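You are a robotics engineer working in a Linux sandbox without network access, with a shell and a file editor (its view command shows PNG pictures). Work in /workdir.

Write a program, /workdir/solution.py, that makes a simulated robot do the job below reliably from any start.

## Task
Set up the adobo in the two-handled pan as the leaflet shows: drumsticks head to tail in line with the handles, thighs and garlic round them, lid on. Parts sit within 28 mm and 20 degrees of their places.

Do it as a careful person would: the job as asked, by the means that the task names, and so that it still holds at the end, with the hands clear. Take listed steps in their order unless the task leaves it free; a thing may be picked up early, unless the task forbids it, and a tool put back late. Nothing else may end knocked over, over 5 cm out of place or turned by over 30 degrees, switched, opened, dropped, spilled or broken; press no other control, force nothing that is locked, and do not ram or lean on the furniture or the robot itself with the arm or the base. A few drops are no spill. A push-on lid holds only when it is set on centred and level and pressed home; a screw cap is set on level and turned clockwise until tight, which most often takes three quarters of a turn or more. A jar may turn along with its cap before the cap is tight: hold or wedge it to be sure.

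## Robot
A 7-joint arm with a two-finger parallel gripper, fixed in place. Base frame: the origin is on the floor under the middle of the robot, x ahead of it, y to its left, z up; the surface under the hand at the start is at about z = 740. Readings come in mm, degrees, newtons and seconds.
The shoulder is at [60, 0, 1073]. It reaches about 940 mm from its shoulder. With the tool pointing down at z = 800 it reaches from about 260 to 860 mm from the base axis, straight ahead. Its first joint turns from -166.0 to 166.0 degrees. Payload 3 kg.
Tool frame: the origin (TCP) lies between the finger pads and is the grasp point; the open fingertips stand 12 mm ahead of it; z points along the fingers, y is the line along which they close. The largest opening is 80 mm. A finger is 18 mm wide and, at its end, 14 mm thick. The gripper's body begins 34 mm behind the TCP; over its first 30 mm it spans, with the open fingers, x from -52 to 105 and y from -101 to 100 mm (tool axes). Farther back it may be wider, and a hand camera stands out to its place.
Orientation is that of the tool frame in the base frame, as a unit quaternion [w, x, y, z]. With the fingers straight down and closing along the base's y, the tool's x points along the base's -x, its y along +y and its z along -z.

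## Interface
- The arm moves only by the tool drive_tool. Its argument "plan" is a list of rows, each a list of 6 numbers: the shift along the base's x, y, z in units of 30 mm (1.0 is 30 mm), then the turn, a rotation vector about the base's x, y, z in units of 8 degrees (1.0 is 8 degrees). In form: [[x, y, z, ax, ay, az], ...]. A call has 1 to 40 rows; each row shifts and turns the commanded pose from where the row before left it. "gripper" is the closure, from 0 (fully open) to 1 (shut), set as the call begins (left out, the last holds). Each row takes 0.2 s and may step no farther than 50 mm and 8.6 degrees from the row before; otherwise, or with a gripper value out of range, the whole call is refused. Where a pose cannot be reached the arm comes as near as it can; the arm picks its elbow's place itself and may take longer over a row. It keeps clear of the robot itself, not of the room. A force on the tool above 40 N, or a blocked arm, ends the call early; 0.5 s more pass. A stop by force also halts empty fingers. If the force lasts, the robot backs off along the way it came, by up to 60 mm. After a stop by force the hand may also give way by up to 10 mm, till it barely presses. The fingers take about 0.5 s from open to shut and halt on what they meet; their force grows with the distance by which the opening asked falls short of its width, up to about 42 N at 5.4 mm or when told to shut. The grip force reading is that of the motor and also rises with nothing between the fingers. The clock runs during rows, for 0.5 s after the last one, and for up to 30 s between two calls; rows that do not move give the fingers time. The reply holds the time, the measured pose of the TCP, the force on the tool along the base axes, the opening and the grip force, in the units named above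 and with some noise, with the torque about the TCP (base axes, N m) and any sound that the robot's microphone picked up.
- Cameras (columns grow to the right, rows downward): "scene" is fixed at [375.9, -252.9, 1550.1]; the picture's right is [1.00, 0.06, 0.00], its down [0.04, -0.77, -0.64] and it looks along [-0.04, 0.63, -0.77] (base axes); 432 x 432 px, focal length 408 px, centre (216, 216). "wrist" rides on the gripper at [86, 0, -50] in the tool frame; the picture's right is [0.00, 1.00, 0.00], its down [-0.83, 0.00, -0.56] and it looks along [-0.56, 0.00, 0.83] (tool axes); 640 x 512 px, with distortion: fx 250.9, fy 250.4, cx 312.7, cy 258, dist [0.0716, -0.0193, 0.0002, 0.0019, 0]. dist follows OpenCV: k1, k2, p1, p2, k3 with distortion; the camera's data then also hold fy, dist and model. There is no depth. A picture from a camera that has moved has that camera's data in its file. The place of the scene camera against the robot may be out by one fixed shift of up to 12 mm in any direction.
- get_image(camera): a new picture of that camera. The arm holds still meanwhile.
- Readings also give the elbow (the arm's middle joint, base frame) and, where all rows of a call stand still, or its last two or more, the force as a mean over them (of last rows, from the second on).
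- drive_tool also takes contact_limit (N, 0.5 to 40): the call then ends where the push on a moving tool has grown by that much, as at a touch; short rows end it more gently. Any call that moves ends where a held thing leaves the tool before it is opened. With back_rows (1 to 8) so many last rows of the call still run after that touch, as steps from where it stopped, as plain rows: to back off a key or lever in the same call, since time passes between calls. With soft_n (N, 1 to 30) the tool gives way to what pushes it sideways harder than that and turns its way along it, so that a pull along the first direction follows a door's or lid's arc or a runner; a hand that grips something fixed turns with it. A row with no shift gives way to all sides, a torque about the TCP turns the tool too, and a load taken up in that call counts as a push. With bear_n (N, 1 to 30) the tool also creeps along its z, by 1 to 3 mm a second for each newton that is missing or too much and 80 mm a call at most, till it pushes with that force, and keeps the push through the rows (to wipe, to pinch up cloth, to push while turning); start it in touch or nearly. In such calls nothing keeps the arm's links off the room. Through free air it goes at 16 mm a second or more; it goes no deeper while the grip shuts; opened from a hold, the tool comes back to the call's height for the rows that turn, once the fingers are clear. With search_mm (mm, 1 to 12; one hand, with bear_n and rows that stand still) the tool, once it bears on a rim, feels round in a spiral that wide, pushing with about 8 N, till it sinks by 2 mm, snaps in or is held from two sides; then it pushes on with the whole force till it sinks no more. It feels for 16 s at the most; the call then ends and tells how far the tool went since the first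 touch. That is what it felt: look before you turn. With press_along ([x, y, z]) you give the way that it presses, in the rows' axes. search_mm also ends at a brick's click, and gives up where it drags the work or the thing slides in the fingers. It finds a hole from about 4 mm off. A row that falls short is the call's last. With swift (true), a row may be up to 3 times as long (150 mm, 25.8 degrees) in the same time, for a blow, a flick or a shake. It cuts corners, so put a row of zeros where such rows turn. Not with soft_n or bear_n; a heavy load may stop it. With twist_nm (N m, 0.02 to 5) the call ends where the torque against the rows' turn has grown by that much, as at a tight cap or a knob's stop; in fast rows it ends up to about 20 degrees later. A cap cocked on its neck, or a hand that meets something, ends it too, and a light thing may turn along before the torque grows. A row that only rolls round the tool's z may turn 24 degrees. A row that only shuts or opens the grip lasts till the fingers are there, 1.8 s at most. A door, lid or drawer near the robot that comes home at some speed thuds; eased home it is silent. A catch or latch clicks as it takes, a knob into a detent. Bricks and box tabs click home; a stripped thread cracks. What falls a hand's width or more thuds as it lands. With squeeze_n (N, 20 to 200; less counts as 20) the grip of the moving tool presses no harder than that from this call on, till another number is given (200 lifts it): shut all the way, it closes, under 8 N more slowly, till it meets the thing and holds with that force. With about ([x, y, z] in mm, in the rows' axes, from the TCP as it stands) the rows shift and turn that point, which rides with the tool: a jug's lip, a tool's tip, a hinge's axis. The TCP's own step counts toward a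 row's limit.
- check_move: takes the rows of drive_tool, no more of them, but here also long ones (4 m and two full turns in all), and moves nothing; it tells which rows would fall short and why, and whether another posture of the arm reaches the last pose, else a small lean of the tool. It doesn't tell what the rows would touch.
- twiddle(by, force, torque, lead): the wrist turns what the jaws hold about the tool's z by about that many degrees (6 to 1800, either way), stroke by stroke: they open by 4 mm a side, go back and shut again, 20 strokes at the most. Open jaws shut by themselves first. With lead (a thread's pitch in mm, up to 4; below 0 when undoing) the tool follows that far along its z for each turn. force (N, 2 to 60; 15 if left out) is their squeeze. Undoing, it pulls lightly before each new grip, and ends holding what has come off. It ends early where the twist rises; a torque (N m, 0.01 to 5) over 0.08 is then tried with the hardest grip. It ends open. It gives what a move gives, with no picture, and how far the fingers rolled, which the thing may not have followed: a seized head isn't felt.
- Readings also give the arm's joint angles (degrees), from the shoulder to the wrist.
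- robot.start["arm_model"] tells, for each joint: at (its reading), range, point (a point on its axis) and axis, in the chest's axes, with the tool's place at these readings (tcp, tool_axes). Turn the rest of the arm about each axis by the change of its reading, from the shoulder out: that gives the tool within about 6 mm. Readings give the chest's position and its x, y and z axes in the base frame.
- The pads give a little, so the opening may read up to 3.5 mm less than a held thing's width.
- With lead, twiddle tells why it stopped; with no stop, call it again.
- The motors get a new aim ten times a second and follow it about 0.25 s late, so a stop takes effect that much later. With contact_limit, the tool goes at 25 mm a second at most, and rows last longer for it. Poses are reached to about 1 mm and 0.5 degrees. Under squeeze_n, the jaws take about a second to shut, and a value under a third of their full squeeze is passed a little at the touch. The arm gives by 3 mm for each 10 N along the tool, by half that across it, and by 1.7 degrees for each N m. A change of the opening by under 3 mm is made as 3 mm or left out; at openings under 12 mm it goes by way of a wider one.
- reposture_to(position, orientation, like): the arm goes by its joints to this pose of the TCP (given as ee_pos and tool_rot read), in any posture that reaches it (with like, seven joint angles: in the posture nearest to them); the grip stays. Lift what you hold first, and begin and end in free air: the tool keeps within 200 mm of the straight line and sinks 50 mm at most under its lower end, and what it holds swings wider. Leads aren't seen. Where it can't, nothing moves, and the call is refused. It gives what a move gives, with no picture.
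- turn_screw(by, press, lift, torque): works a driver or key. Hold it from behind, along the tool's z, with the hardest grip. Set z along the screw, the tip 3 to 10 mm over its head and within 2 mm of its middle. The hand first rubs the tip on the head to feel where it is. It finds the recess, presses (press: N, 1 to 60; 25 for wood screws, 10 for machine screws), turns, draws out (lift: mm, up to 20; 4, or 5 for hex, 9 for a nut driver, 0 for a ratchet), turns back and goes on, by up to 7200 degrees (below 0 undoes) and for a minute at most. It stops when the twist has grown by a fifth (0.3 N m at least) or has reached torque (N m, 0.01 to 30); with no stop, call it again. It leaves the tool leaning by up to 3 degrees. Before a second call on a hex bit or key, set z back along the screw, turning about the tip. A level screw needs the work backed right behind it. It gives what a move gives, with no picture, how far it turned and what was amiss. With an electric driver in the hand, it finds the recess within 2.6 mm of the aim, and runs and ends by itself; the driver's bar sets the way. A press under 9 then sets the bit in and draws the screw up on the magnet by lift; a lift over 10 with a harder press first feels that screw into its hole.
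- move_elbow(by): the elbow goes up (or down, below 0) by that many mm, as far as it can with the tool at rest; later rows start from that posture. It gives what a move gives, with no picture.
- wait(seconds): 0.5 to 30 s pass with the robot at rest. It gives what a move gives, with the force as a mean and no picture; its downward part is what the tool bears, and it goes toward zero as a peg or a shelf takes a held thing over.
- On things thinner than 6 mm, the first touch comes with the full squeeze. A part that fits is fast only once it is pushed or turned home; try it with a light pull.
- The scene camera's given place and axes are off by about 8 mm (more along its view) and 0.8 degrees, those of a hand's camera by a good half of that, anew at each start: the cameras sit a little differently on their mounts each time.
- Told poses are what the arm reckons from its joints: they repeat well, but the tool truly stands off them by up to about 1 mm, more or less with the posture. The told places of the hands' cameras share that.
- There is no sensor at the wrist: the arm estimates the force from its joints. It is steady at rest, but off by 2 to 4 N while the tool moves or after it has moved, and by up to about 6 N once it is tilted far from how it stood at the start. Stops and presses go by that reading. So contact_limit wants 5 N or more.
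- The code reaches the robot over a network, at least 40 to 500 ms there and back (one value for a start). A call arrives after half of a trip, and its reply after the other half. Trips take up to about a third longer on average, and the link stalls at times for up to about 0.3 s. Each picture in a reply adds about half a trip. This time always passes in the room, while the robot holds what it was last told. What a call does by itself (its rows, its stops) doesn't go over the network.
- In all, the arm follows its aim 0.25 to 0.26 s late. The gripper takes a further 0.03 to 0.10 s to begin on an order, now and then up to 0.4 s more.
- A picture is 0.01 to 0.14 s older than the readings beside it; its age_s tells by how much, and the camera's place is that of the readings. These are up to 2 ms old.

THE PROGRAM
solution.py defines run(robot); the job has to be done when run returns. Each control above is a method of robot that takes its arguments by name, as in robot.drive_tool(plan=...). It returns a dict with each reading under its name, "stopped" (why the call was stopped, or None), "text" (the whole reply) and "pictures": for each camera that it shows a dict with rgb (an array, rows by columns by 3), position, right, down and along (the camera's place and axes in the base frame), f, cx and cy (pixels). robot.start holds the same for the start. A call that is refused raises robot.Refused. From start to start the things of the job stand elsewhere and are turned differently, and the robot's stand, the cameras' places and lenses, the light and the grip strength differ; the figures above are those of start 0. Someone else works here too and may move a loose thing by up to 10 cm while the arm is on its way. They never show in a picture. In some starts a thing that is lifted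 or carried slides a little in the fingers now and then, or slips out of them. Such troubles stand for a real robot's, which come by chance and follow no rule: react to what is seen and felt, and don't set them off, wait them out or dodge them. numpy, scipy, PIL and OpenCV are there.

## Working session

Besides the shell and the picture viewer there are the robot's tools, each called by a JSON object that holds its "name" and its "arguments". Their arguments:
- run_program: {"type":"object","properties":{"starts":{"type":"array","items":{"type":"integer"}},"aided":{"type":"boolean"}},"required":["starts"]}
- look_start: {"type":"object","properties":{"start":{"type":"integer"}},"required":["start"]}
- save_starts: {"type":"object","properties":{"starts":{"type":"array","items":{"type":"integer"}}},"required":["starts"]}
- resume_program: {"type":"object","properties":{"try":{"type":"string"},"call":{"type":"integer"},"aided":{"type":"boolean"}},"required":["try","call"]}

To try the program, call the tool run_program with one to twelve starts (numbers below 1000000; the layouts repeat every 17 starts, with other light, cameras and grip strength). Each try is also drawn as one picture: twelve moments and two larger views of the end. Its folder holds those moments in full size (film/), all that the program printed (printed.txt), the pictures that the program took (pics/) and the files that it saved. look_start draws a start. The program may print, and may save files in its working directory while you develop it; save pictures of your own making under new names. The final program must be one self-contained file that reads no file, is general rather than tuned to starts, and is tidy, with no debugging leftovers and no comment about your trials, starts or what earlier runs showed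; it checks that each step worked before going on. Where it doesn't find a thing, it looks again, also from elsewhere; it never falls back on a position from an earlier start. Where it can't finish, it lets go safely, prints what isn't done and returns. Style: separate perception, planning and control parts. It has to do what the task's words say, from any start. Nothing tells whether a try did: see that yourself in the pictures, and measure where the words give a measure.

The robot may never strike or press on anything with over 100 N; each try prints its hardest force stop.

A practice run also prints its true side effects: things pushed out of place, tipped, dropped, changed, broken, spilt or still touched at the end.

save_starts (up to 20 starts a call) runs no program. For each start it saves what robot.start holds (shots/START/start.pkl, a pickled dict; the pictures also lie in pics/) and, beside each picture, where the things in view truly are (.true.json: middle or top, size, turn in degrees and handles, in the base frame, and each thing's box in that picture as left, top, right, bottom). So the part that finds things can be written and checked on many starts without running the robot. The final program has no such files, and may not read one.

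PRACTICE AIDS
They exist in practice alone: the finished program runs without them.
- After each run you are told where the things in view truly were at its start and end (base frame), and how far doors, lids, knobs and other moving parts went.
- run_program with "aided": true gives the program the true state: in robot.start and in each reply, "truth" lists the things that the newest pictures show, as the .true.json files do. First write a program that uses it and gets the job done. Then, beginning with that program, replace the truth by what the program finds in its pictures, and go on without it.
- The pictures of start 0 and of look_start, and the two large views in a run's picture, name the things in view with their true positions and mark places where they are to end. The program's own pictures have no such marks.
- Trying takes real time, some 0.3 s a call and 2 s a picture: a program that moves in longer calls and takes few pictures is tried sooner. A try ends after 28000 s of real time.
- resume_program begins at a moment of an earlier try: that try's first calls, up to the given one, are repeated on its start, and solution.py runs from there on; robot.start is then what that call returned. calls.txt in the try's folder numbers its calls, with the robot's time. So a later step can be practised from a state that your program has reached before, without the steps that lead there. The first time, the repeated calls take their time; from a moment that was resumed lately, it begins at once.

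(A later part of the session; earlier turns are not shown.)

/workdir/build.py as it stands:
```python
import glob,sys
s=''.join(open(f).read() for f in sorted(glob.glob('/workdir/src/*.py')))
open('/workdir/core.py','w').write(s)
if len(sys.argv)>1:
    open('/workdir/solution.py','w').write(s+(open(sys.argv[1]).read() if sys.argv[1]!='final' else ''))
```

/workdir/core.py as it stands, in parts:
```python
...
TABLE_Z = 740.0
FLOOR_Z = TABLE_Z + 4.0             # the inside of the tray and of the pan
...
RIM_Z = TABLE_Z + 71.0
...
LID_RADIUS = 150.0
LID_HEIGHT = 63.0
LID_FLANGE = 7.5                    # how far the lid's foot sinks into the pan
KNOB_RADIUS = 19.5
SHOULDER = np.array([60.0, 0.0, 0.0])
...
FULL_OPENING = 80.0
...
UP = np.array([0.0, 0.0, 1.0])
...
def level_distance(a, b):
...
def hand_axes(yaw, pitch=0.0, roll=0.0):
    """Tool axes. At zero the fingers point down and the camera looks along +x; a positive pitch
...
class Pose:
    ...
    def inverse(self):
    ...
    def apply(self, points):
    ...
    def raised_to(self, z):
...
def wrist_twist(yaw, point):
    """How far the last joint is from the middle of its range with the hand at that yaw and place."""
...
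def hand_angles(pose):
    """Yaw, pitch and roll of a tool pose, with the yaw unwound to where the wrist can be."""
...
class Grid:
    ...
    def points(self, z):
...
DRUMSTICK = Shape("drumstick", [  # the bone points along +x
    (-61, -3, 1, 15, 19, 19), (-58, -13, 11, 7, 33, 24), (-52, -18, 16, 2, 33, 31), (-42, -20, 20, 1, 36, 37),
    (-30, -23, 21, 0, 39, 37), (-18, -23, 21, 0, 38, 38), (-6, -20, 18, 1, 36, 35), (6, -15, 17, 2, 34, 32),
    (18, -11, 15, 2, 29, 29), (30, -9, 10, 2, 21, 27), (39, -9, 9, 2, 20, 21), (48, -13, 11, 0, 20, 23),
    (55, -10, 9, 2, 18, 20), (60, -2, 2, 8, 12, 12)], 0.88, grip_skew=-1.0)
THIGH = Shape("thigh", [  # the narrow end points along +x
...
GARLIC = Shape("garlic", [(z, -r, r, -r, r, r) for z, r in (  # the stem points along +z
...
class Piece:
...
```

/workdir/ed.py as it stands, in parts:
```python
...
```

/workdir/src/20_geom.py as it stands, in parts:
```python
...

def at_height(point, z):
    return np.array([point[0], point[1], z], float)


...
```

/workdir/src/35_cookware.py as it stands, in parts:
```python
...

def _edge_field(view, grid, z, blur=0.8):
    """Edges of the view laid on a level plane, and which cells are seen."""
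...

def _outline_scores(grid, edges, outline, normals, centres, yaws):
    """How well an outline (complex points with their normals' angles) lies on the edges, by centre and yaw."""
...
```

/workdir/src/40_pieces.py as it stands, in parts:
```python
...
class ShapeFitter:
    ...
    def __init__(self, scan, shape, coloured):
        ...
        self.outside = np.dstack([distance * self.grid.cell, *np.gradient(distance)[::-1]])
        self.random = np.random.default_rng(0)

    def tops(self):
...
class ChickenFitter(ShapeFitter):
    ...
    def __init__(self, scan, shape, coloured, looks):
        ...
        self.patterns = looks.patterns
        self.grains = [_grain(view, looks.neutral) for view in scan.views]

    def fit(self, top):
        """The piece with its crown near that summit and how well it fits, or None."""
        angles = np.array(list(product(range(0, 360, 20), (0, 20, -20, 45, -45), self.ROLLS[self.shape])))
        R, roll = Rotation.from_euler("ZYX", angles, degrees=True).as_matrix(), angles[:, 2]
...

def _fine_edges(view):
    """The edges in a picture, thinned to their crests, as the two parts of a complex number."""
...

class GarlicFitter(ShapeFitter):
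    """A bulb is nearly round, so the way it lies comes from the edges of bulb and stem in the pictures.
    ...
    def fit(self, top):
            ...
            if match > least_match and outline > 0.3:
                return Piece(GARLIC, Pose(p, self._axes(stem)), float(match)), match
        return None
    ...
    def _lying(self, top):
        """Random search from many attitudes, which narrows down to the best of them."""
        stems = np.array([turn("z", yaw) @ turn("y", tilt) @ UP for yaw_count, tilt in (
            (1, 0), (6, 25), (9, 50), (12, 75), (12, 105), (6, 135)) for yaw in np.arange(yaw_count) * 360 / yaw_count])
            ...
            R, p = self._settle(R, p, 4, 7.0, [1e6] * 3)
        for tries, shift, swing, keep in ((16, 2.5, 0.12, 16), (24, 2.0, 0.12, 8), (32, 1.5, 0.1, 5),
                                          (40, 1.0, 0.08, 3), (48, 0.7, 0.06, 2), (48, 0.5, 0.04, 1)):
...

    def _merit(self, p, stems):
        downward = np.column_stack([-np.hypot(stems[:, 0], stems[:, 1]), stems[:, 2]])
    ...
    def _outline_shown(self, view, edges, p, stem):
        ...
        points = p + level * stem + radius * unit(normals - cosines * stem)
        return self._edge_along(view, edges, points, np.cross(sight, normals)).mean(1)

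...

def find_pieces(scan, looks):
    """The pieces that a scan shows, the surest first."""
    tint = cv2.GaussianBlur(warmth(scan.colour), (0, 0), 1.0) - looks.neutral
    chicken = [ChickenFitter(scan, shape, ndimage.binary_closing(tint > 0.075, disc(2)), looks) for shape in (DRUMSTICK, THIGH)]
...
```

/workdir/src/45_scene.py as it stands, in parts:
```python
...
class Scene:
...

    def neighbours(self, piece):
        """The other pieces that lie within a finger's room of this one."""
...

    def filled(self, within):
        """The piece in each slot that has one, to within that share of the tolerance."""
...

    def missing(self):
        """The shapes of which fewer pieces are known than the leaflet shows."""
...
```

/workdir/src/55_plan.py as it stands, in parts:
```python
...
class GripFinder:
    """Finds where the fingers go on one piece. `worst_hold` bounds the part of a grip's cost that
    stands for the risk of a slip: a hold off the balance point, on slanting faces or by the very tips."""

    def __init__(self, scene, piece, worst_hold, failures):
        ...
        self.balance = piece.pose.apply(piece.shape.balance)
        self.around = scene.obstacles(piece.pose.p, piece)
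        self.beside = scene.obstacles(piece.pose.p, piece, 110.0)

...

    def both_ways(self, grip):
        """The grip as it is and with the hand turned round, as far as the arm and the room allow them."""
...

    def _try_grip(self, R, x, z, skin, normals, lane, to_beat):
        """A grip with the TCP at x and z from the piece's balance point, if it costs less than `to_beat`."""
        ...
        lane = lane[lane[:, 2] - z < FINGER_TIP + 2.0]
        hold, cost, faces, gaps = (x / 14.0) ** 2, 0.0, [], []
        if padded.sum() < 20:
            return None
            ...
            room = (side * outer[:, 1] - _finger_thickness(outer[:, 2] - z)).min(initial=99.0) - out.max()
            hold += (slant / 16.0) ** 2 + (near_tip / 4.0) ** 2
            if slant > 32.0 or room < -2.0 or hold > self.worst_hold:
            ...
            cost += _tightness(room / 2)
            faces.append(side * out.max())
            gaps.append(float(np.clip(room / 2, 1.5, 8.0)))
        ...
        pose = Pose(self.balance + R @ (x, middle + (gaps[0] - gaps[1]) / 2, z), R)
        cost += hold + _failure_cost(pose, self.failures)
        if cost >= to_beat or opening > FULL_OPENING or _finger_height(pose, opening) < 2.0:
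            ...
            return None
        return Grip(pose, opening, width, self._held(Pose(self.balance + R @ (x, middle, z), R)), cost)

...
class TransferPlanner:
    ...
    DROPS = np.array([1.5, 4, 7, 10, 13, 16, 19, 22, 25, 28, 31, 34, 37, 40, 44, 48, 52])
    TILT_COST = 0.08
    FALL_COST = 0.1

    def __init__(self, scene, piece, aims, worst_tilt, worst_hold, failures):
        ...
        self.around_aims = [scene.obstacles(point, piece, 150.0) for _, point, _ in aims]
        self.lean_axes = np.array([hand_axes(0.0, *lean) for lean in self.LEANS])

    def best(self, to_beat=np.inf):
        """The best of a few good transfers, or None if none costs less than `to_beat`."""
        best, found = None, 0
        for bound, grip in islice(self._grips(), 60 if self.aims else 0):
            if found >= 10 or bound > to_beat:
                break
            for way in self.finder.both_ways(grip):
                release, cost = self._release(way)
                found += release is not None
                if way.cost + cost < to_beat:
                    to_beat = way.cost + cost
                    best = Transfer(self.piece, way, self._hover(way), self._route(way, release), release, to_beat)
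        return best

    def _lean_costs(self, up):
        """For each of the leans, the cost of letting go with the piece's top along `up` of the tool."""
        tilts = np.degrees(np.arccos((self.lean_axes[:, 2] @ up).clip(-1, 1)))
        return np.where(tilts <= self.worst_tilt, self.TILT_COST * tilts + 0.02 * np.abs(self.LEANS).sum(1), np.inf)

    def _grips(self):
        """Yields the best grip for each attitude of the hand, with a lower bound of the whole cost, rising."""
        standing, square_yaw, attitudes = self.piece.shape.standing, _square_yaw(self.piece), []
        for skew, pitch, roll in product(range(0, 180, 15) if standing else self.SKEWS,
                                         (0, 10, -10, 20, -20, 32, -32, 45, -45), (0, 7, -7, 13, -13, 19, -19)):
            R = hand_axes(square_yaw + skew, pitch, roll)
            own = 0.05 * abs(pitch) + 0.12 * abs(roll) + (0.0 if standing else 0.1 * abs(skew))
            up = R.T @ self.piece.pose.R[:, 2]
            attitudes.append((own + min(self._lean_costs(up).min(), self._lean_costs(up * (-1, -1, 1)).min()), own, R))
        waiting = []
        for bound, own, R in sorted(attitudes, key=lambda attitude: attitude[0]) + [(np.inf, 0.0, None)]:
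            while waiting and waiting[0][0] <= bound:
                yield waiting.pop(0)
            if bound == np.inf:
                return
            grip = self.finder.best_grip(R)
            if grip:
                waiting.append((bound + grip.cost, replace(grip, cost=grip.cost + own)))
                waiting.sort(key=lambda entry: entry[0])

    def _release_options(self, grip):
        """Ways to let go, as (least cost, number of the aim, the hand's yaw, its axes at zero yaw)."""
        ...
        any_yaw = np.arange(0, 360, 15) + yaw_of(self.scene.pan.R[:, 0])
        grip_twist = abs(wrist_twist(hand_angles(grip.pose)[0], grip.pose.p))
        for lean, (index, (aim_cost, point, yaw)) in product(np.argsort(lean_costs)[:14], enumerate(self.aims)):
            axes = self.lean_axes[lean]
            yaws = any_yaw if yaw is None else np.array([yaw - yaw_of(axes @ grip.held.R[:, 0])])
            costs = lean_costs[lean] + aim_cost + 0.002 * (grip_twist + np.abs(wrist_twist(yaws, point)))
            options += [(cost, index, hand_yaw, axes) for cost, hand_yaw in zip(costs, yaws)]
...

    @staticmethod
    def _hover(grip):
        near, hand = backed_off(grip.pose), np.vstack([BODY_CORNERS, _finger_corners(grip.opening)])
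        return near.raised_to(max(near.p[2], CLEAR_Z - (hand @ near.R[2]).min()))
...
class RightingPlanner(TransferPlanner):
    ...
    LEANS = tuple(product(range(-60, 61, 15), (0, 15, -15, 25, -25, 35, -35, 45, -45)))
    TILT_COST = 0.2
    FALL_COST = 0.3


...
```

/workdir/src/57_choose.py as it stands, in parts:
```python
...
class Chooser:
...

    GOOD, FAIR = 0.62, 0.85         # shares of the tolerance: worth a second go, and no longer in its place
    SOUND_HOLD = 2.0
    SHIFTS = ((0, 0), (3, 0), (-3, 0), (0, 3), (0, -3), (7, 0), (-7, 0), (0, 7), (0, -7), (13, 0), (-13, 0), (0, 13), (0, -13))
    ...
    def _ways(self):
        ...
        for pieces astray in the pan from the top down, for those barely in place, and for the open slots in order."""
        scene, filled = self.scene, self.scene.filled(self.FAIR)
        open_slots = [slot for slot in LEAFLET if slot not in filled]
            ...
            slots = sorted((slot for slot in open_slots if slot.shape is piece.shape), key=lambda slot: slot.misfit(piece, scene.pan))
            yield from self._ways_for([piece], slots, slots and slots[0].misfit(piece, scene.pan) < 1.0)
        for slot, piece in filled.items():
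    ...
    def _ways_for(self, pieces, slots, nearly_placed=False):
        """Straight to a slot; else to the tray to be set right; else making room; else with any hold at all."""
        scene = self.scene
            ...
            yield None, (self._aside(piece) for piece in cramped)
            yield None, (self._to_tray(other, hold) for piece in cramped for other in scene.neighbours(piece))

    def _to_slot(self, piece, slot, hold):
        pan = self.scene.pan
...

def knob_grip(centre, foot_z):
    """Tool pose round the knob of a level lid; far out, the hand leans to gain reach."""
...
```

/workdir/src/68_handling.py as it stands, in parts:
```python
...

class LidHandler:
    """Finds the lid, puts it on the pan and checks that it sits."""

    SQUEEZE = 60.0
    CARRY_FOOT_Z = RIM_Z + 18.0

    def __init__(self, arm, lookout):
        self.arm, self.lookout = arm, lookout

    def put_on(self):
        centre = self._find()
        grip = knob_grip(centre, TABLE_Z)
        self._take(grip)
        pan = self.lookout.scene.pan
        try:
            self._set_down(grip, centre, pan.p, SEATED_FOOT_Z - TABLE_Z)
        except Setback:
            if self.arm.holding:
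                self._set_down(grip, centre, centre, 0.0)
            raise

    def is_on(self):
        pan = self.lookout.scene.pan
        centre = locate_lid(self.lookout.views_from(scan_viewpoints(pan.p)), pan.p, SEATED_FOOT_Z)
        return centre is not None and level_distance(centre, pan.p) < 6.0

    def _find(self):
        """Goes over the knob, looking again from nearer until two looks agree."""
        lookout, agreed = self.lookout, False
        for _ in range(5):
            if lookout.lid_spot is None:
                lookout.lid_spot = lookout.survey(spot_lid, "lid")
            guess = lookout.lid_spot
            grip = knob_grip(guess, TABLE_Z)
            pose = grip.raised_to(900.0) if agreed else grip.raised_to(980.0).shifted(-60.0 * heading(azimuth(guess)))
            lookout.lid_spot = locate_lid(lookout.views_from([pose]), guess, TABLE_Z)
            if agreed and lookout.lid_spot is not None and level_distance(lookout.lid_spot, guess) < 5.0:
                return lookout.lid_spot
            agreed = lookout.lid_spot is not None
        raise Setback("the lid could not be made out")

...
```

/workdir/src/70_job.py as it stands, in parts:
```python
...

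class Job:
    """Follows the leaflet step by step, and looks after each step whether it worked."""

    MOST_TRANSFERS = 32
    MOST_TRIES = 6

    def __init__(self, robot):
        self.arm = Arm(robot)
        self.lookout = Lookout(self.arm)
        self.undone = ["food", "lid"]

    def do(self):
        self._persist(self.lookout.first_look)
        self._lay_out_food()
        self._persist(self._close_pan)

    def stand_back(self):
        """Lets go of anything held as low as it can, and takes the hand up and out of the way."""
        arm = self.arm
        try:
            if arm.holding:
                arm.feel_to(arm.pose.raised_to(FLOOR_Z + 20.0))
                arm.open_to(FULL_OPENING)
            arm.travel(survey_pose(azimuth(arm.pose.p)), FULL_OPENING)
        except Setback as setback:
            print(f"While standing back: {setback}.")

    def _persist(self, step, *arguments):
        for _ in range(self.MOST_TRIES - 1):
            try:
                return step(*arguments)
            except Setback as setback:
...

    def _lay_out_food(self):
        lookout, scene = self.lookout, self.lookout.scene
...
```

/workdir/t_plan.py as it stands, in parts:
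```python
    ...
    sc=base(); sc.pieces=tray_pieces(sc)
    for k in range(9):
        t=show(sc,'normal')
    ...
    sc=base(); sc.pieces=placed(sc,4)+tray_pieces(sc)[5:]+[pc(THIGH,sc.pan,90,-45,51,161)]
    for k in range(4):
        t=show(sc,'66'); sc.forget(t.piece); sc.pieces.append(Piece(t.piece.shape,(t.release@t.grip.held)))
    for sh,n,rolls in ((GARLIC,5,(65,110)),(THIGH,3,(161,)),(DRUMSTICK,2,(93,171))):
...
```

```bash
cd /workdir; python3 - <<'EOF'
from ed import *
f='src/55_plan.py'
cut(f,'    def both_ways(self','    def _try_grip','''    def may_suit(self, R):
        """A quick test of whether the arm and the table allow this attitude at all."""
        pose = Pose(self.balance + 8.0 * UP, R)
        return _body_height(pose) > 0.0 and in_reach(pose)

''')
sub(f,'''`worst_hold` bounds the part of a grip's cost that
    stands for the risk of a slip: a hold off the balance point, on slanting faces or by the very tips."""''','''`worst_risk` bounds the part of a grip's cost that stands
    for a hold off the balance point, on slanting faces, by the very tips or with no room for the fingers."""''')
cut(f,'        hold, cost, faces, gaps =','        if padded.sum()','        risk, faces, gaps = (x / 14.0) ** 2, [], []\n')
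cut(f,'            hold += (slant','            faces.append','''            risk += (slant / 16.0) ** 2 + (near_tip / 4.0) ** 2 + _tightness(room / 2)
            if slant > 32.0 or room < -2.0 or risk > self.worst_risk:
                return None
''')
cut(f,'        cost += hold + _failure_cost','        return Grip(','''        cost = risk + _failure_cost(pose, self.failures)
        if cost >= to_beat or opening > FULL_OPENING or min(_finger_height(pose, opening), _body_height(pose)) < 2.0:
            return None
        clearance = _body_clearance(pose.inverse().apply(self.around))
        cost += _tightness(clearance)
        if clearance < 1.0 or cost >= to_beat or not in_reach(pose):
            return None
''')
sub(f,'        self.around = scene.obstacles(piece.pose.p, piece)\n','        self.around = np.vstack([scene.obstacles(piece.pose.p, piece)[::2], self.skin[::4]])\n')
cut(f,'        best, found = None, 0','    def _release_options','''        best, found = None, 0
        for bound, grip in islice(self._grips(), 60 if self.aims else 0):
            if found >= 8 or bound > to_beat:
                break
            release, cost = self._release(grip)
            found += release is not None
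            if grip.cost + cost < to_beat:
                to_beat = grip.cost + cost
                best = Transfer(self.piece, grip, self._hover(grip), self._route(grip, release), release, to_beat)
        return best

    def _lean_costs(self, up):
        """For each of the leans, the cost of letting go with the piece's top along `up` of the tool."""
        tilts = np.degrees(np.arccos((self.lean_axes[:, 2] @ up).clip(-1, 1)))
        return np.where(tilts <= self.worst_tilt, self.TILT_COST * tilts + self.awkwardness, np.inf)

    def _grips(self):
        """Yields the best grip for each attitude of the hand, with a lower bound of the whole cost, rising."""
        standing, square_yaw, attitudes = self.piece.shape.standing, _square_yaw(self.piece), []
        for skew, side, pitch, roll in product(range(0, 180, 15) if standing else self.SKEWS, (0, 180),
                                               (0, 10, -10, 20, -20, 32, -32, 45, -45), (0, 7, -7, 13, -13, 19, -19)):
            yaw = square_yaw + skew + side
            R = hand_axes(yaw, pitch, roll)
            own = (0.05 * abs(pitch) + 0.12 * abs(roll) + (0.0 if standing else 0.1 * abs(skew))
                   + 0.002 * abs(wrist_twist(yaw, self.piece.pose.p)))
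            attitudes.append((own + self._lean_costs(R.T @ self.piece.pose.R[:, 2]).min(), own, R))
        waiting = []
        for bound, own, R in sorted(attitudes, key=lambda attitude: attitude[0]) + [(np.inf, 0.0, None)]:
            while waiting and waiting[0][0] <= bound:
                yield waiting.pop(0)
            if bound == np.inf:
                return
            grip = self.finder.best_grip(R) if self.finder.may_suit(R) else None
            if grip:
                waiting.append((bound + grip.cost, replace(grip, cost=grip.cost + own)))
                waiting.sort(key=lambda entry: entry[0])

''')
sub(f,'''        grip_twist = abs(wrist_twist(hand_angles(grip.pose)[0], grip.pose.p))
''','')
sub(f,'0.002 * (grip_twist + np.abs(wrist_twist(yaws, point)))','0.002 * np.abs(wrist_twist(yaws, point))')
sub(f,'''for lean in self.LEANS])
''','''for lean in self.LEANS])
        hanging = np.array([-_body_height(Pose((FLOOR_Z + 25.0) * UP, axes)) for axes in self.lean_axes])
        self.awkwardness = 0.02 * np.abs(self.LEANS).sum(1) + 0.1 * np.maximum(hanging, 0.0)
''')
s=open(f).read().replace('worst_hold','worst_risk'); open(f,'w').write(s)
f='src/57_choose.py'
sub(f,'''            yield None, (self._to_tray(other, hold) for piece in cramped for other in scene.neighbours(piece))
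''','''            for piece in (piece for piece in cramped if scene.in_pan(piece.pose.p)):
                yield from ((None, [self._to_tray(other, hold)]) for other in scene.pan_mates(piece))
''')
s=open(f).read().replace('SOUND_HOLD = 2.0','SMALL_RISK = 2.5').replace('SOUND_HOLD','SMALL_RISK').replace('any hold at all','any grip at all').replace('hold','risk'); open(f,'w').write(s)
cut('src/45_scene.py','    def neighbours','    def filled','''    def pan_mates(self, piece):
        """The other pieces in the pan, the nearest first."""
        others = [other for other in self.pieces if other is not piece and self.in_pan(other.pose.p)]
        return sorted(others, key=lambda other: level_distance(other.pose.p, piece.pose.p))

''')
sub('t_plan.py','range(4):','range(9):')
sub('t_plan.py',"sc.pieces.append(Piece(t.piece.shape,(t.release@t.grip.held)))","e=t.release@t.grip.held; sc.pieces.append(Piece(t.piece.shape,e.raised_to(FLOOR_Z-(t.piece.shape.points@e.R[2]).min())).settled(FLOOR_Z))")
EOF
python3 build.py; python3 t_plan.py
```

```text
normal d t0 [(0, 0)] c0.9 g0.6 [-13   1   1] skew -1 [0 0] > [0 0] d295 z765 t0 3s
normal d t0 [(-50, 0)] c2.7 g0.3 [-17  -1   1] skew -1 [0 0] > [ 0 -5] d324 z773 t5 4s
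normal d t0 [(50, 0)] c8.4 g5.4 [-27  -5   6] skew 6 [ 10 -13] > [0 0] d203 z780 t16 3s
normal t t0 [(0, 92)] c5.7 g0.4 [-8 -1  0] skew -7 [0 0] > [0 0] d255 z804 t0 4s
normal t t0 [(0, -92)] c5.4 g0.2 [-8 -1  0] skew -7 [0 0] > [0 0] d373 z804 t0 3s
normal g t0 [(-100, 0)] c2.1 g0.2 [-2 -1 -2] skew -59 [0 0] > [0 0] d482 z784 t0 19s
normal g t0 [(100, 0)] c2.1 g0.2 [-2 -1 -2] skew -59 [0 0] > [0 0] d265 z784 t0 9s
normal NONE 0s
outer -25 d t0 shift+14 c15.6 g13.3 [-25  -3  13] skew 44 [10  7] > [10  7] d84 z765 t0 5s
outer 10 d t0 shift+16 c18.6 g14.7 [-26  -6  12] skew 44 [20  7] > [20  7] d119 z773 t0 8s
outer 0 d t0 shift+14 c20.2 g17.1 [-29  -9  11] skew 44 [20  7] > [20  7] d117 z765 t0 8s
outer -40 d t0 shift+13 c12.6 g9.9 [-15  -2   3] skew -31 [-45   0] > [-45   0] d103 z765 t0 6s
66 d t0 tray c3.8 g1.6 [-25  -1   1] skew -1 [0 0] > [0 0] d274 z765 t0 4s
66 d t0 tray c5.7 g1.9 [-13  -2   7] skew -1 [ 0 -7] > [0 0] d337 z765 t7 5s
66 t t161 shift+44 c17.5 g13.1 [-18   2 -11] skew 67 [-10  -7] > [-10  -7] d128 z766 t161 10s
66 t t161 tray c35.5 g1.1 [-8 -1 -2] skew 7 [10  0] > [-60   0] d370 z788 t111 3s
66 d t0 [(0, 0)] c1.1 g0.2 [-17  -1   1] skew -1 [0 0] > [0 0] d288 z765 t0 0s
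66 d t0 [(-50, 0)] c3.0 g0.9 [-25  -1   4] skew -1 [0 0] > [0 0] d330 z779 t0 1s
66 t t111 tray c23.7 g8.1 [ 6 -3  3] skew -4 [-45  -7] > [30  0] d56 z779 t36 4s
66 t t36 [(0, -92)] c7.0 g1.0 [-8  0  0] skew -6 [0 0] > [-20   5] d321 z787 t16 4s
66 t t16 [(0, -92)] c9.6 g5.1 [-7 -4  3] skew -21 [-10  13] > [-20  10] d4 z785 t6 3s
yaw0 g t65 [(-100, 0)] c7.0 g0.7 [-1  3 -8] skew -60 [10  0] > [-30  16] d392 z797 t23 3s
yaw90 g t65 [(-100, 0)] c4.9 g1.2 [ 0  0 -5] skew -75 [20  0] > [-30  10] d392 z778 t14 12s
yaw180 g t65 [(-100, 0)] c5.3 g2.3 [ 0  1 -3] skew -90 [-45   0] > [10  5] d392 z781 t11 12s
yaw270 g t65 [(-100, 0)] c5.2 g0.7 [ 0  0 -5] skew -75 [10  0] > [-30  10] d392 z779 t24 10s
yaw0 g t110 tray c19.0 g0.6 [ 1  4 -6] skew -60 [10  0] > [-60   0] d10 z780 t50 2s
yaw90 g t110 tray c16.1 g1.2 [ 0  1 -5] skew -90 [20  0] > [-60   0] d10 z783 t30 2s
yaw180 g t110 tray c16.9 g1.3 [ 0  1 -5] skew 75 [20  0] > [-60   0] d10 z783 t33 1s
yaw270 g t110 tray c16.2 g1.3 [ 0  1 -5] skew -90 [20  0] > [-60   0] d10 z783 t30 1s
yaw0 t t161 tray c35.2 g3.5 [-8  1 -5] skew -7 [20  0] > [-60   0] d125 z790 t99 2s
yaw90 t t161 tray c36.1 g0.3 [-8 -1 -1] skew 7 [0 0] > [-60   0] d125 z785 t116 2s
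yaw180 t t161 tray c34.1 g2.3 [-8  0 -2] skew 0 [20  0] > [-60   0] d125 z790 t100 2s
yaw270 t t161 tray c35.2 g3.4 [-10  -1  -1] skew 7 [-45  -7] > [30 25] d126 z787 t89 2s
yaw0 d t93 tray c20.2 g0.8 [-17   0   0] skew 0 [-10   0] > [ 0 25] d29 z772 t68 2s
yaw90 d t93 tray c17.8 g3.3 [-17   5   2] skew 0 [ 0 19] > [  0 -25] d29 z770 t49 2s
yaw180 d t93 tray c17.9 g3.4 [-17   5   2] skew 0 [ 0 19] > [  0 -25] d29 z770 t49 2s
yaw270 d t93 tray c17.8 g3.3 [-17   5   2] skew 0 [  0 -19] > [ 0 25] d29 z770 t49 4s
yaw0 d t171 tray c36.5 g1.5 [-13   0   0] skew -6 [10  0] > [-60   0] d29 z804 t109 4s
yaw90 d t171 tray c36.6 g3.6 [-10   1   0] skew -13 [20  0] > [-60   0] d29 z806 t99 4s
yaw180 d t171 tray c35.7 g2.7 [-10   0   1] skew -6 [20  0] > [-60   0] d29 z806 t99 4s
yaw270 d t171 tray c36.6 g1.6 [-17  -1  -3] skew 1 [10  7] > [-60   0] d29 z804 t110 3s
```

```bash
cd /workdir; python3 - <<'EOF'
from ed import *
f='src/57_choose.py'
sub(f,'    SMALL_RISK = 2.5\n','    NO_RISK, SMALL_RISK = 1.2, 2.5\n')
cut(f,'            yield from self._ways_for([piece], slots, slots and','    def _to_slot','''            if not any(slot.misfit(piece, scene.pan) < 1.0 for slot in slots):
                yield from self._ways_out_of_place(piece, slots)
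        for slot, piece in placed.items():
            if slot.misfit(piece, scene.pan) > self.GOOD and self.goes[slot] < 2 + (slot not in filled):
                yield slot, [self._to_slot(piece, slot, self.SMALL_RISK)]
        for slot in (slot for slot in LEAFLET if slot not in placed):
            pieces = [piece for piece in loose if piece.shape is slot.shape and not scene.in_pan(piece.pose.p)]
            yield from self._ways_into_pan(sorted(pieces, key=lambda piece: level_distance(piece.pose.p, SHOULDER)), slot)

    def _ways_into_pan(self, pieces, slot):
        """Straight to the slot, or first set right on the tray; rather than risk a slip, first aside."""
        for risk in (self.NO_RISK, self.SMALL_RISK, np.inf):
            yield slot, (self._to_slot(piece, slot, risk) for piece in pieces)
            yield None, (self._to_tray(piece, risk) for piece in pieces if piece.tilt > 20.0)
            if risk == self.NO_RISK:
                yield None, (self._aside(piece) for piece in pieces if not has_room(self.scene, piece, piece.pose.p))

    def _ways_out_of_place(self, piece, slots):
        """To a slot or out to the tray; rather than risk a slip, first aside or the pieces round it out."""
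        for risk in (self.SMALL_RISK, np.inf):
            for slot in slots:
                yield slot, [self._to_slot(piece, slot, risk)]
            yield None, [self._to_tray(piece, risk)]
            if risk == self.SMALL_RISK and not has_room(self.scene, piece, piece.pose.p):
                yield None, [self._aside(piece)]
                for other in self.scene.pan_mates(piece):
                    yield None, [self._to_tray(other, risk)]

''')
cut(f,'        scene, filled = self.scene','    def _ways_into_pan','''        scene, placed = self.scene, self.scene.filled()
        open_slots = [slot for slot in LEAFLET if slot not in placed]
        loose = sorted((piece for piece in scene.pieces if piece not in placed.values()), key=lambda piece: -piece.pose.p[2])
        for piece in (piece for piece in loose if scene.in_pan(piece.pose.p)):
            slots = [slot for slot in open_slots if slot.shape is piece.shape]
            yield from self._ways_out_of_place(piece, sorted(slots, key=lambda slot: slot.misfit(piece, scene.pan)))
        for slot, piece in placed.items():
            if slot.misfit(piece, scene.pan) > self.WORTH_ANOTHER_GO[min(self.goes[slot], 4)]:
                yield slot, [self._to_slot(piece, slot, self.SMALL_RISK)]
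        for slot in open_slots:
            pieces = [piece for piece in loose if piece.shape is slot.shape and not scene.in_pan(piece.pose.p)]
            yield from self._ways_into_pan(sorted(pieces, key=lambda piece: level_distance(piece.pose.p, SHOULDER)), slot)

''')
cut(f,'    GOOD, FAIR =','    NO_RISK','    WORTH_ANOTHER_GO = (0.62, 0.62, 0.75, 0.85, 1.0)    # shares of the tolerance, by the goes a slot has had\n')
cut('src/45_scene.py','    def filled','    def missing','''    def filled(self):
        """The piece in each slot that surely has one."""
        return {slot: piece for slot, piece in product(LEAFLET, self.pieces)
                if piece.shape is slot.shape and slot.misfit(piece, self.pan) < 0.95}

''')
f='src/55_plan.py'
sub(f,'''        return np.where(tilts <= self.worst_tilt, self.TILT_COST * tilts + self.awkwardness, np.inf)
''','''        return np.where(tilts <= self.worst_tilt, self._tilt_costs(tilts) + self.awkwardness, np.inf)

    def _tilt_costs(self, tilts):
        return 0.08 * tilts
''')
sub(f,'    TILT_COST = 0.08\n','')
sub(f,'''    TILT_COST = 0.2
    FALL_COST = 0.3
''','''    FALL_COST = 0.2
    TIPPING_POINTS = {DRUMSTICK: 60.0, THIGH: 80.0, GARLIC: 40.0}

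    def _tilt_costs(self, tilts):
        return 0.15 * tilts + np.interp(tilts - self.TIPPING_POINTS[self.piece.shape], (-20.0, 15.0), (0.0, 20.0))
''')
# ---- shared edge tools and the leaning lid
f='src/40_pieces.py'
cut(f,'def _fine_edges','class GarlicFitter','')
cut(f,'\n    @staticmethod\n    def _edge_along','\n\ndef find_pieces','')
s=open(f).read().replace('self._edge_along','_edge_along').replace('_fine_edges(view)','_crest_edges(view, 0.9)').replace('self._axes(','axes_round(')
open(f,'w').write(s)
cut(f,'        for tries, shift, swing, keep in','    def _merit','''        return _narrow_down(self._merit, p, stems, 4.0, (
            (16, 2.5, 0.12, 16), (24, 2.0, 0.12, 8), (32, 1.5, 0.1, 5), (40, 1.0, 0.08, 3), (48, 0.7, 0.06, 2), (48, 0.5, 0.04, 1)))

''')
sub(f,'''        """Random search from many attitudes, which narrows down to the best of them."""
''','')
sub(f,'        self.random = np.random.default_rng(0)\n','')
sub(f,'''for view in scan.views]

    def fit(self, top):
        """The piece with''','''for view in scan.views]
        self.random = np.random.default_rng(0)

    def fit(self, top):
        """The piece with''')
sub('src/20_geom.py','def at_height(','''def axes_round(z):
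    """Right-handed axes with these unit vectors as their z; none of them may lie along the base's y."""
    x = unit(np.cross((0.0, 1.0, 0.001), z))
    return np.stack([x, np.cross(z, x), z], -1)


def at_height(''')
f='src/35_cookware.py'
sub(f,'def _edge_field(view','''def _crest_edges(view, blur):
    """The edges in a picture, thinned to their crests, as the two parts of such complex numbers."""
    slope = _slopes(np.log(view.rgb.astype(np.float32) + 12), blur)
    power = (np.abs(slope) ** 2).sum(-1)
    edges = (slope ** 2).sum(-1) / (0.5 * power + cv2.GaussianBlur(power, (0, 0), 2.2 * blur) + 0.012 ** 2)
    return np.dstack([edges.real, edges.imag]).astype(np.float32)


def _edge_along(view, edges, points, runs):
    """How clearly the picture shows an edge at the points that runs the given way."""
    found, seen = view.sample(points, edges)
    run = (view.project(points + runs) - view.project(points)) @ (1, 1j)
    return -(found @ (1, 1j) * np.exp(-2j * np.angle(run))).real * seen


def _narrow_down(merit, p, axes, pivot, rounds):
    """Random search for the best place and axis of a round thing, from several starts at once. The axes swing
    about a point `pivot` behind the place; each round is (tries, spread of the shift and of the swing, how many go on)."""
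    random = np.random.default_rng(0)
    for tries, shift, swing, keep in rounds:
        steps = random.normal(size=(len(p), tries, 6))
        steps[:, 0] = 0.0
        swung = unit(axes[:, None] + swing * steps[..., 3:])
        shifted = p[:, None] + shift * steps[..., :3] + pivot * (swung - axes[:, None])
        merits = merit(shifted.reshape(-1, 3), swung.reshape(-1, 3)).reshape(len(p), tries)
        best = np.argsort(-merits.max(1))[:keep]
        p, axes = (tried[best, merits.argmax(1)[best]] for tried in (shifted, swung))
    return p[0], axes[0]


def _edge_field(view''')
sub(f,'def _outline_scores(','''def locate_leaning_lid(views, near):
    """The frame of a lid that may lean on something, within 200 mm of a point: first the knob is looked
    for at every height, then the rim round it. The origin is the middle of its foot. None if there is none."""
    def merit(blur):
        edges = [_crest_edges(view, blur) for view in views]

        def shown(knobs, axes):
            R = axes_round(axes).transpose(0, 2, 1)
            return np.mean([_edge_along(view, image, knobs[:, None] + points @ R, runs @ R).mean(1)
                            for view, image in zip(views, edges)], 0)
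        return shown

    rings = ((KNOB_RADIUS, 0.0, 15), (LID_RADIUS, LID_FLANGE + 1.0 - LID_HEIGHT, 9), (LID_RADIUS - 10.0, LID_FLANGE + 1.0 - LID_HEIGHT, 9))
    points = np.array([radius * heading(angle) + z * UP for radius, z, step in rings for angle in range(0, 360, step)])
    runs = unit(np.cross(UP, points))
    grid = Grid(near, 230.0, 1.25)
    knobs = [at_height(_best_cell(grid, np.mean([_ring_scores(view, grid, z, (KNOB_RADIUS,)) for view in views], 0), 200.0)[0], z)
             for z in np.arange(TABLE_Z - 4.0, RIM_Z + 10.0, 4.0) + LID_HEIGHT]
    slopes = Grid((0.0, 0.0), 0.7, 0.05).points(1.0).reshape(-1, 3)
    axes = unit(slopes[np.hypot(slopes[:, 0], slopes[:, 1]) <= 0.7])
    rough, fine = merit(2.2), merit(1.0)
    axes = np.array([axes[rough(np.tile(knob, (len(axes), 1)), axes).argmax()] for knob in knobs])
    knob, axis = _narrow_down(fine, np.array(knobs), axes, 0.0, [(60, 2.0 * 0.8 ** k, 0.02 * 0.8 ** k, 8 - k) for k in range(8)])
    return Pose(knob - (LID_HEIGHT - 1.0) * axis, axes_round(axis)) if fine(knob[None], axis[None])[0] > 0.25 else None


def _outline_scores(''')
cut('src/57_choose.py','def knob_grip',None,'''def level_lid(centre, foot_z):
    return Pose(at_height(centre, foot_z), np.eye(3))


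def knob_grip(lid, lean):
    """Tool pose round the lid's knob, with the hand leaning outward by that much against the lid."""
    tipped = from_rotvec(np.degrees(np.arccos(lid.R[2, 2])) * unit(np.cross(UP, lid.R[:, 2])))
    return Pose(lid.apply(KNOB_GRIP_HEIGHT * UP), tipped @ hand_axes(azimuth(lid.p), lean))


def knob_lean(lid):
    """Far out, the hand leans to gain reach, and as far as it can it makes up for a lid that tips inward."""
    reach = float(np.clip((level_distance(lid.p, SHOULDER) - 770.0) / 3.2, 0.0, 25.0))
    inward = -np.degrees(np.arcsin(lid.R[:, 2] @ heading(azimuth(lid.p))))
    return float(np.clip(reach - inward, -15.0, 25.0))
''')
cut('src/68_handling.py','class LidHandler',None,'''class LidHandler:
    """Puts the lid on the pan and checks that it sits. `home` is where it lay on the table."""

    SQUEEZE = 60.0
    CARRY_FOOT_Z = RIM_Z + 18.0

    def __init__(self, arm, lookout):
        self.arm, self.lookout = arm, lookout
        self.home = None

    def put_on(self):
        """Takes the lid from the table to the pan; if it will not sit there, it goes back."""
        self.home = self._find()
        lean = knob_lean(self.home)
        self._take(knob_grip(self.home, lean))
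        try:
            self._set_down(level_lid(self.lookout.scene.pan.p, SEATED_FOOT_Z), lean, 3.5)
        except Setback:
            if self.arm.holding:
                self._set_down(self.home, lean)
            raise

    def is_on(self):
        pan = self.lookout.scene.pan
        centre = locate_lid(self.lookout.views_from(scan_viewpoints(pan.p)), pan.p, SEATED_FOOT_Z)
        return centre is not None and level_distance(centre, pan.p) < 6.0

    def clear_away(self, last_seen):
        """Looks where the lid has got to, and takes it home unless it lies level on the table."""
        lookout = self.lookout
        for place in (last_seen, lookout.scene.pan.p, self.home.p):
            lid = locate_leaning_lid(lookout.views_from(scan_viewpoints(place, 370.0)), place)
            if lid:
                break
        lookout.lid_spot = lid.p if lid else None
        if lid and lid.p[2] > TABLE_Z + 4.0:
            lean = knob_lean(lid)
            grip = knob_grip(lid, lean)
            self.arm.travel(grip.shifted(-60.0 * grip.R[:, 2]), FULL_OPENING)
            self._take(grip)
            self._set_down(self.home, lean)
            lookout.lid_spot = self.home.p

    def _find(self):
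        """Goes over the knob of the lid on the table, looking again from nearer until two looks agree."""
        lookout, agreed = self.lookout, False
        for _ in range(5):
            if lookout.lid_spot is None:
                lookout.lid_spot = lookout.survey(spot_lid, "lid")
            guess = level_lid(lookout.lid_spot, TABLE_Z)
            grip = knob_grip(guess, knob_lean(guess))
            pose = grip.raised_to(900.0) if agreed else grip.raised_to(980.0).shifted(-60.0 * heading(azimuth(guess.p)))
            lookout.lid_spot = locate_lid(lookout.views_from([pose]), guess.p, TABLE_Z)
            if agreed and lookout.lid_spot is not None and level_distance(lookout.lid_spot, guess.p) < 5.0:
                return level_lid(lookout.lid_spot, TABLE_Z)
            agreed = lookout.lid_spot is not None
        raise Setback("the lid could not be made out")

    def _take(self, grip):
        arm = self.arm
        if not (arm.feel_to(grip) and arm.close_on(2 * KNOB_RADIUS, self.SQUEEZE)):
            arm.open_to(FULL_OPENING)
            raise Setback("the fingers did not close on the knob")

    def _set_down(self, lid, lean, within=np.inf):
        """Carries the lid to that place and lets it go there, if it comes to rest `within` mm of that height."""
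        arm, resting = self.arm, knob_grip(lid, lean)
        over = resting.shifted((self.CARRY_FOOT_Z - lid.p[2]) * UP)
        tipped = abs(hand_angles(arm.pose)[1:] - hand_angles(over)[1:]).max()
        arm.move(arm.pose.raised_to(over.p[2] + LID_RADIUS * np.sin(np.radians(tipped))), 15.0)
        if not arm.move(over, 20.0):
            raise Setback("the lid could not be carried to its place")
        arm.feel_to(resting.shifted(-8.0 * UP), 10.0)
        if abs(arm.pose.p[2] - resting.p[2]) > within:
            raise Setback("the lid did not sink into the pan")
        arm.open_to(FULL_OPENING)
        arm.rise(Arm.SAFE_Z + 30.0)
''')
cut('src/70_job.py','class Job:','    def stand_back','''class Job:
    """Follows the leaflet step by step, and looks after each step whether it worked."""

    MOST_TRANSFERS = 40
    MOST_TRIES = 6

    def __init__(self, robot):
        self.arm = Arm(robot)
        self.lookout = Lookout(self.arm)
        self.lid_handler = LidHandler(self.arm, self.lookout)
        self.food_handler = self.transfers = None
        self.lid_is_on = False

    def do(self):
        lookout = self.lookout
        self._persist(lookout.first_look)
        self._persist(lookout.take_stock, lookout.scene.tray.p)
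        self.food_handler = FoodHandler(self.arm, lookout.scene)
        chooser = Chooser(lookout.scene, self.food_handler.failures)
        for _ in range(self.MOST_TRIES):
            for transfer in islice(iter(chooser.next_transfer, None), self.MOST_TRANSFERS):
                self._move_piece(transfer)
            if self._close_pan():
                return

    def not_done(self):
        filled = self.lookout.scene.filled() if self.lookout.scene else ()
        return ([f"the {slot.shape.name} at {slot.place}" for slot in LEAFLET if slot not in filled]
                + ([] if self.lid_is_on else ["the lid"]))

''')
sub('src/70_job.py','self.food_handler = self.transfers = None','self.food_handler = None')
cut('src/70_job.py','    def _lay_out_food',None,'''    def _move_piece(self, transfer):
        """Carries out one transfer, and looks at what has come of it."""
        scene = self.lookout.scene
        try:
            self.food_handler.carry_out(transfer)
            place = transfer.release.p
        except Setback as setback:
            print(f"Looking again: {setback}.")
            place = self.arm.pose.p
        self._persist(self.lookout.scan, place)
        if not scene.in_pan(place) and (scene.in_pan(transfer.piece.pose.p) or scene.in_pan(transfer.release.p)):
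            self._persist(self.lookout.scan, scene.pan.p)
        self._persist(self.lookout.take_stock, place)

    def _close_pan(self):
        """Puts the lid on and tells whether it sits. If not, it is cleared away and the pan is looked at anew."""
        handler = self.lid_handler
        try:
            handler.put_on()
        except Setback as setback:
            print(f"Looking again: {setback}.")
        last_seen = self.arm.pose.p
        self.lid_is_on = self._persist(handler.is_on)
        if not self.lid_is_on:
            if handler.home:
                self._persist(handler.clear_away, last_seen)
            self._persist(self.lookout.scan, self.lookout.scene.pan.p)
            self._persist(self.lookout.take_stock, self.lookout.scene.pan.p)
        return self.lid_is_on


def run(robot):
    job = Job(robot)
    try:
        job.do()
    except (Setback, robot.Refused) as trouble:
        print(f"Stopping: {trouble}.")
    job.stand_back()
    not_done = job.not_done()
    print(f"Not done: {', '.join(not_done)}." if not_done else "The adobo is laid out and the lid is on.")
''')
EOF
python3 build.py; python3 t_plan.py 2>&1 | cut -c1-120; (OMP_NUM_THREADS=1 python3 g_test.py 0 > tmp/o0.txt & OMP_NUM_THREADS=1 python3 g_test.py 1 >tmp/o1.txt; wait); cat tmp/o0.txt tmp/o1.txt | sort | cut -d'[' -f1 | grep -v '> 0' | tr '\n' ';'
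```

```text
normal d t0 [(0, 0)] c0.9 g0.6 [-13   1   1] skew -1 [0 0] > [0 0] d295 z765 t0 2s
normal d t0 [(-50, 0)] c2.7 g0.3 [-17  -1   1] skew -1 [0 0] > [ 0 -5] d324 z773 t5 3s
normal d t0 shift+4 c5.3 g4.4 [-33  -4   4] skew 13 [0 0] > [0 0] d30 z765 t0 5s
normal d t0 [(50, 0)] c2.7 g0.3 [-17  -1   1] skew -1 [0 0] > [0 5] d186 z773 t5 2s
normal t t0 [(0, 92)] c5.7 g0.4 [-8 -1  0] skew -7 [0 0] > [0 0] d255 z804 t0 7s
normal t t0 [(0, -92)] c5.4 g0.2 [-8 -1  0] skew -7 [0 0] > [0 0] d373 z804 t0 4s
normal g t0 [(-100, 0)] c2.1 g0.2 [-2 -1 -2] skew -59 [0 0] > [0 0] d482 z784 t0 31s
normal g t0 [(100, 0)] c2.2 g0.2 [-2 -1 -2] skew -59 [0 0] > [0 0] d265 z784 t0 14s
normal NONE 0s
outer -25 d t0 shift+14 c15.6 g13.3 [-25  -3  13] skew 44 [10  7] > [10  7] d84 z765 t0 8s
outer 10 d t0 shift+16 c18.6 g14.7 [-26  -6  12] skew 44 [20  7] > [20  7] d119 z773 t0 8s
outer 0 d t0 shift+14 c20.2 g17.1 [-29  -9  11] skew 44 [20  7] > [20  7] d117 z765 t0 8s
outer -40 d t0 shift+13 c12.6 g9.9 [-15  -2   3] skew -31 [-45   0] > [-45   0] d103 z765 t0 5s
66 d t0 tray c3.6 g1.6 [-25  -1   1] skew -1 [0 0] > [0 0] d274 z765 t0 4s
66 d t0 tray c5.2 g1.9 [-13  -2   7] skew -1 [ 0 -7] > [0 0] d337 z765 t7 5s
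66 t t161 shift+44 c17.5 g13.1 [-18   2 -11] skew 67 [-10  -7] > [-10  -7] d128 z766 t161 6s
66 t t161 tray c46.3 g4.5 [-2  2 -6] skew 0 [20 -7] > [-60  45] d370 z806 t83 3s
66 d t0 [(0, 0)] c1.1 g0.2 [-17  -1   1] skew -1 [0 0] > [0 0] d288 z765 t0 0s
66 d t0 [(-50, 0)] c3.0 g0.3 [-17  -1   4] skew -1 [0 0] > [0 0] d330 z788 t0 1s
66 t t83 tray c15.3 g2.9 [ 4 -6 -1] skew -1 [-20  -7] > [15 25] d90 z779 t43 2s
66 t t43 [(0, -92)] c11.0 g3.5 [-8  0  0] skew 2 [-20 -13] > [10  5] d289 z808 t19 1s
66 g t0 [(-100, 0)] c2.1 g0.2 [-2 -1 -2] skew -59 [0 0] > [0 0] d482 z784 t0 12s
yaw0 g t65 [(-100, 0)] c7.0 g0.7 [-1  3 -8] skew -60 [10  0] > [-30  16] d392 z797 t23 1s
yaw90 g t65 [(-100, 0)] c4.9 g1.2 [ 0  0 -5] skew -75 [20  0] > [-30  10] d392 z778 t14 6s
yaw180 g t65 [(-100, 0)] c5.3 g2.3 [ 0  1 -3] skew -90 [-45   0] > [10  5] d392 z781 t11 6s
yaw270 g t65 [(-100, 0)] c5.2 g0.7 [ 0  0 -5] skew -75 [10  0] > [-30  10] d392 z779 t24 6s
yaw0 g t110 tray c24.8 g1.9 [ 2  3 -6] skew -60 [20  7] > [-60  45] d10 z806 t27 1s
yaw90 g t110 tray c20.0 g2.0 [ 0  4 -5] skew 75 [20  7] > [-60 -15] d10 z788 t28 1s
yaw180 g t110 tray c20.2 g2.2 [ 0  4 -5] skew 75 [20  7] > [-60 -15] d10 z788 t28 1s
yaw270 g t110 tray c20.2 g2.1 [ 0  4 -5] skew -75 [20 -7] > [-60  15] d10 z788 t28 1s
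yaw0 t t161 tray c42.6 g4.5 [-15  -1   0] skew -7 [-45   0] > [60 45] d126 z832 t63 1s
yaw90 t t161 tray c48.8 g5.7 [ 0  1 -5] skew -7 [-45  -7] > [ 60 -25] d126 z840 t72 2s
yaw180 t t161 tray c44.2 g5.7 [-11   1  -5] skew 7 [-45  13] > [ 45 -45] d125 z840 t67 1s
yaw270 t t161 tray c38.2 g4.4 [-7 -1 -4] skew 7 [-45 -13] > [45 45] d126 z824 t64 1s
yaw0 d t93 tray c21.7 g3.8 [-12   4   1] skew 0 [ 20 -13] > [ 0 35] d29 z787 t45 2s
yaw90 d t93 tray c17.8 g3.3 [-17   5   2] skew 0 [ 0 19] > [  0 -35] d29 z785 t39 2s
yaw180 d t93 tray c17.8 g3.5 [-17   5   2] skew 0 [  0 -19] > [ 0 35] d29 z785 t39 2s
yaw270 d t93 tray c17.6 g3.3 [-17   5   2] skew 0 [  0 -19] > [ 0 35] d29 z785 t39 2s
yaw0 d t171 tray c47.9 g1.5 [-13   0   0] skew -6 [10  0] > [-60   0] d29 z804 t109 2s
yaw90 d t171 tray c48.5 g3.6 [-10   1   0] skew -13 [20  0] > [-60   0] d29 z806 t99 2s
yaw180 d t171 tray c47.3 g0.9 [-17  -1   0] skew 1 [10  0] > [-60   0] d29 z804 t110 2s
yaw270 d t171 tray c52.4 g2.6 [-22   0  -5] skew 1 [-45   0] > [30  0] d29 z802 t105 2s
17_6_0 110 -> 110 ;17_7_0 110 -> 111 ;17_7_1 110 -> 115 ;19_7_1 110 -> 113 ;22_6_0 110 -> 114 ;22_7_1 110 -> 112 ;26_6_0 42 -> 39 ;26_7_0 44 -> 41 ;26_7_1 38 -> 27 ;28_6_0 69 -> 59 ;28_7_0 69 -> 60 ;32_6_0 110 -> 114 ;32_7_1 101 -> 105 ;33_6_0 59 -> 63 ;33_7_0 59 -> 63 ;33_7_1 34 -> 28 ;36_77_0_t71 None -> 69 ;37_40_1_t84 None -> 116 ;37_49_0_t103 None -> 112 ;46_87_0_t107 None -> 112 ;time 0.135469608447131 ;time 0.13588146541429602 ;
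```

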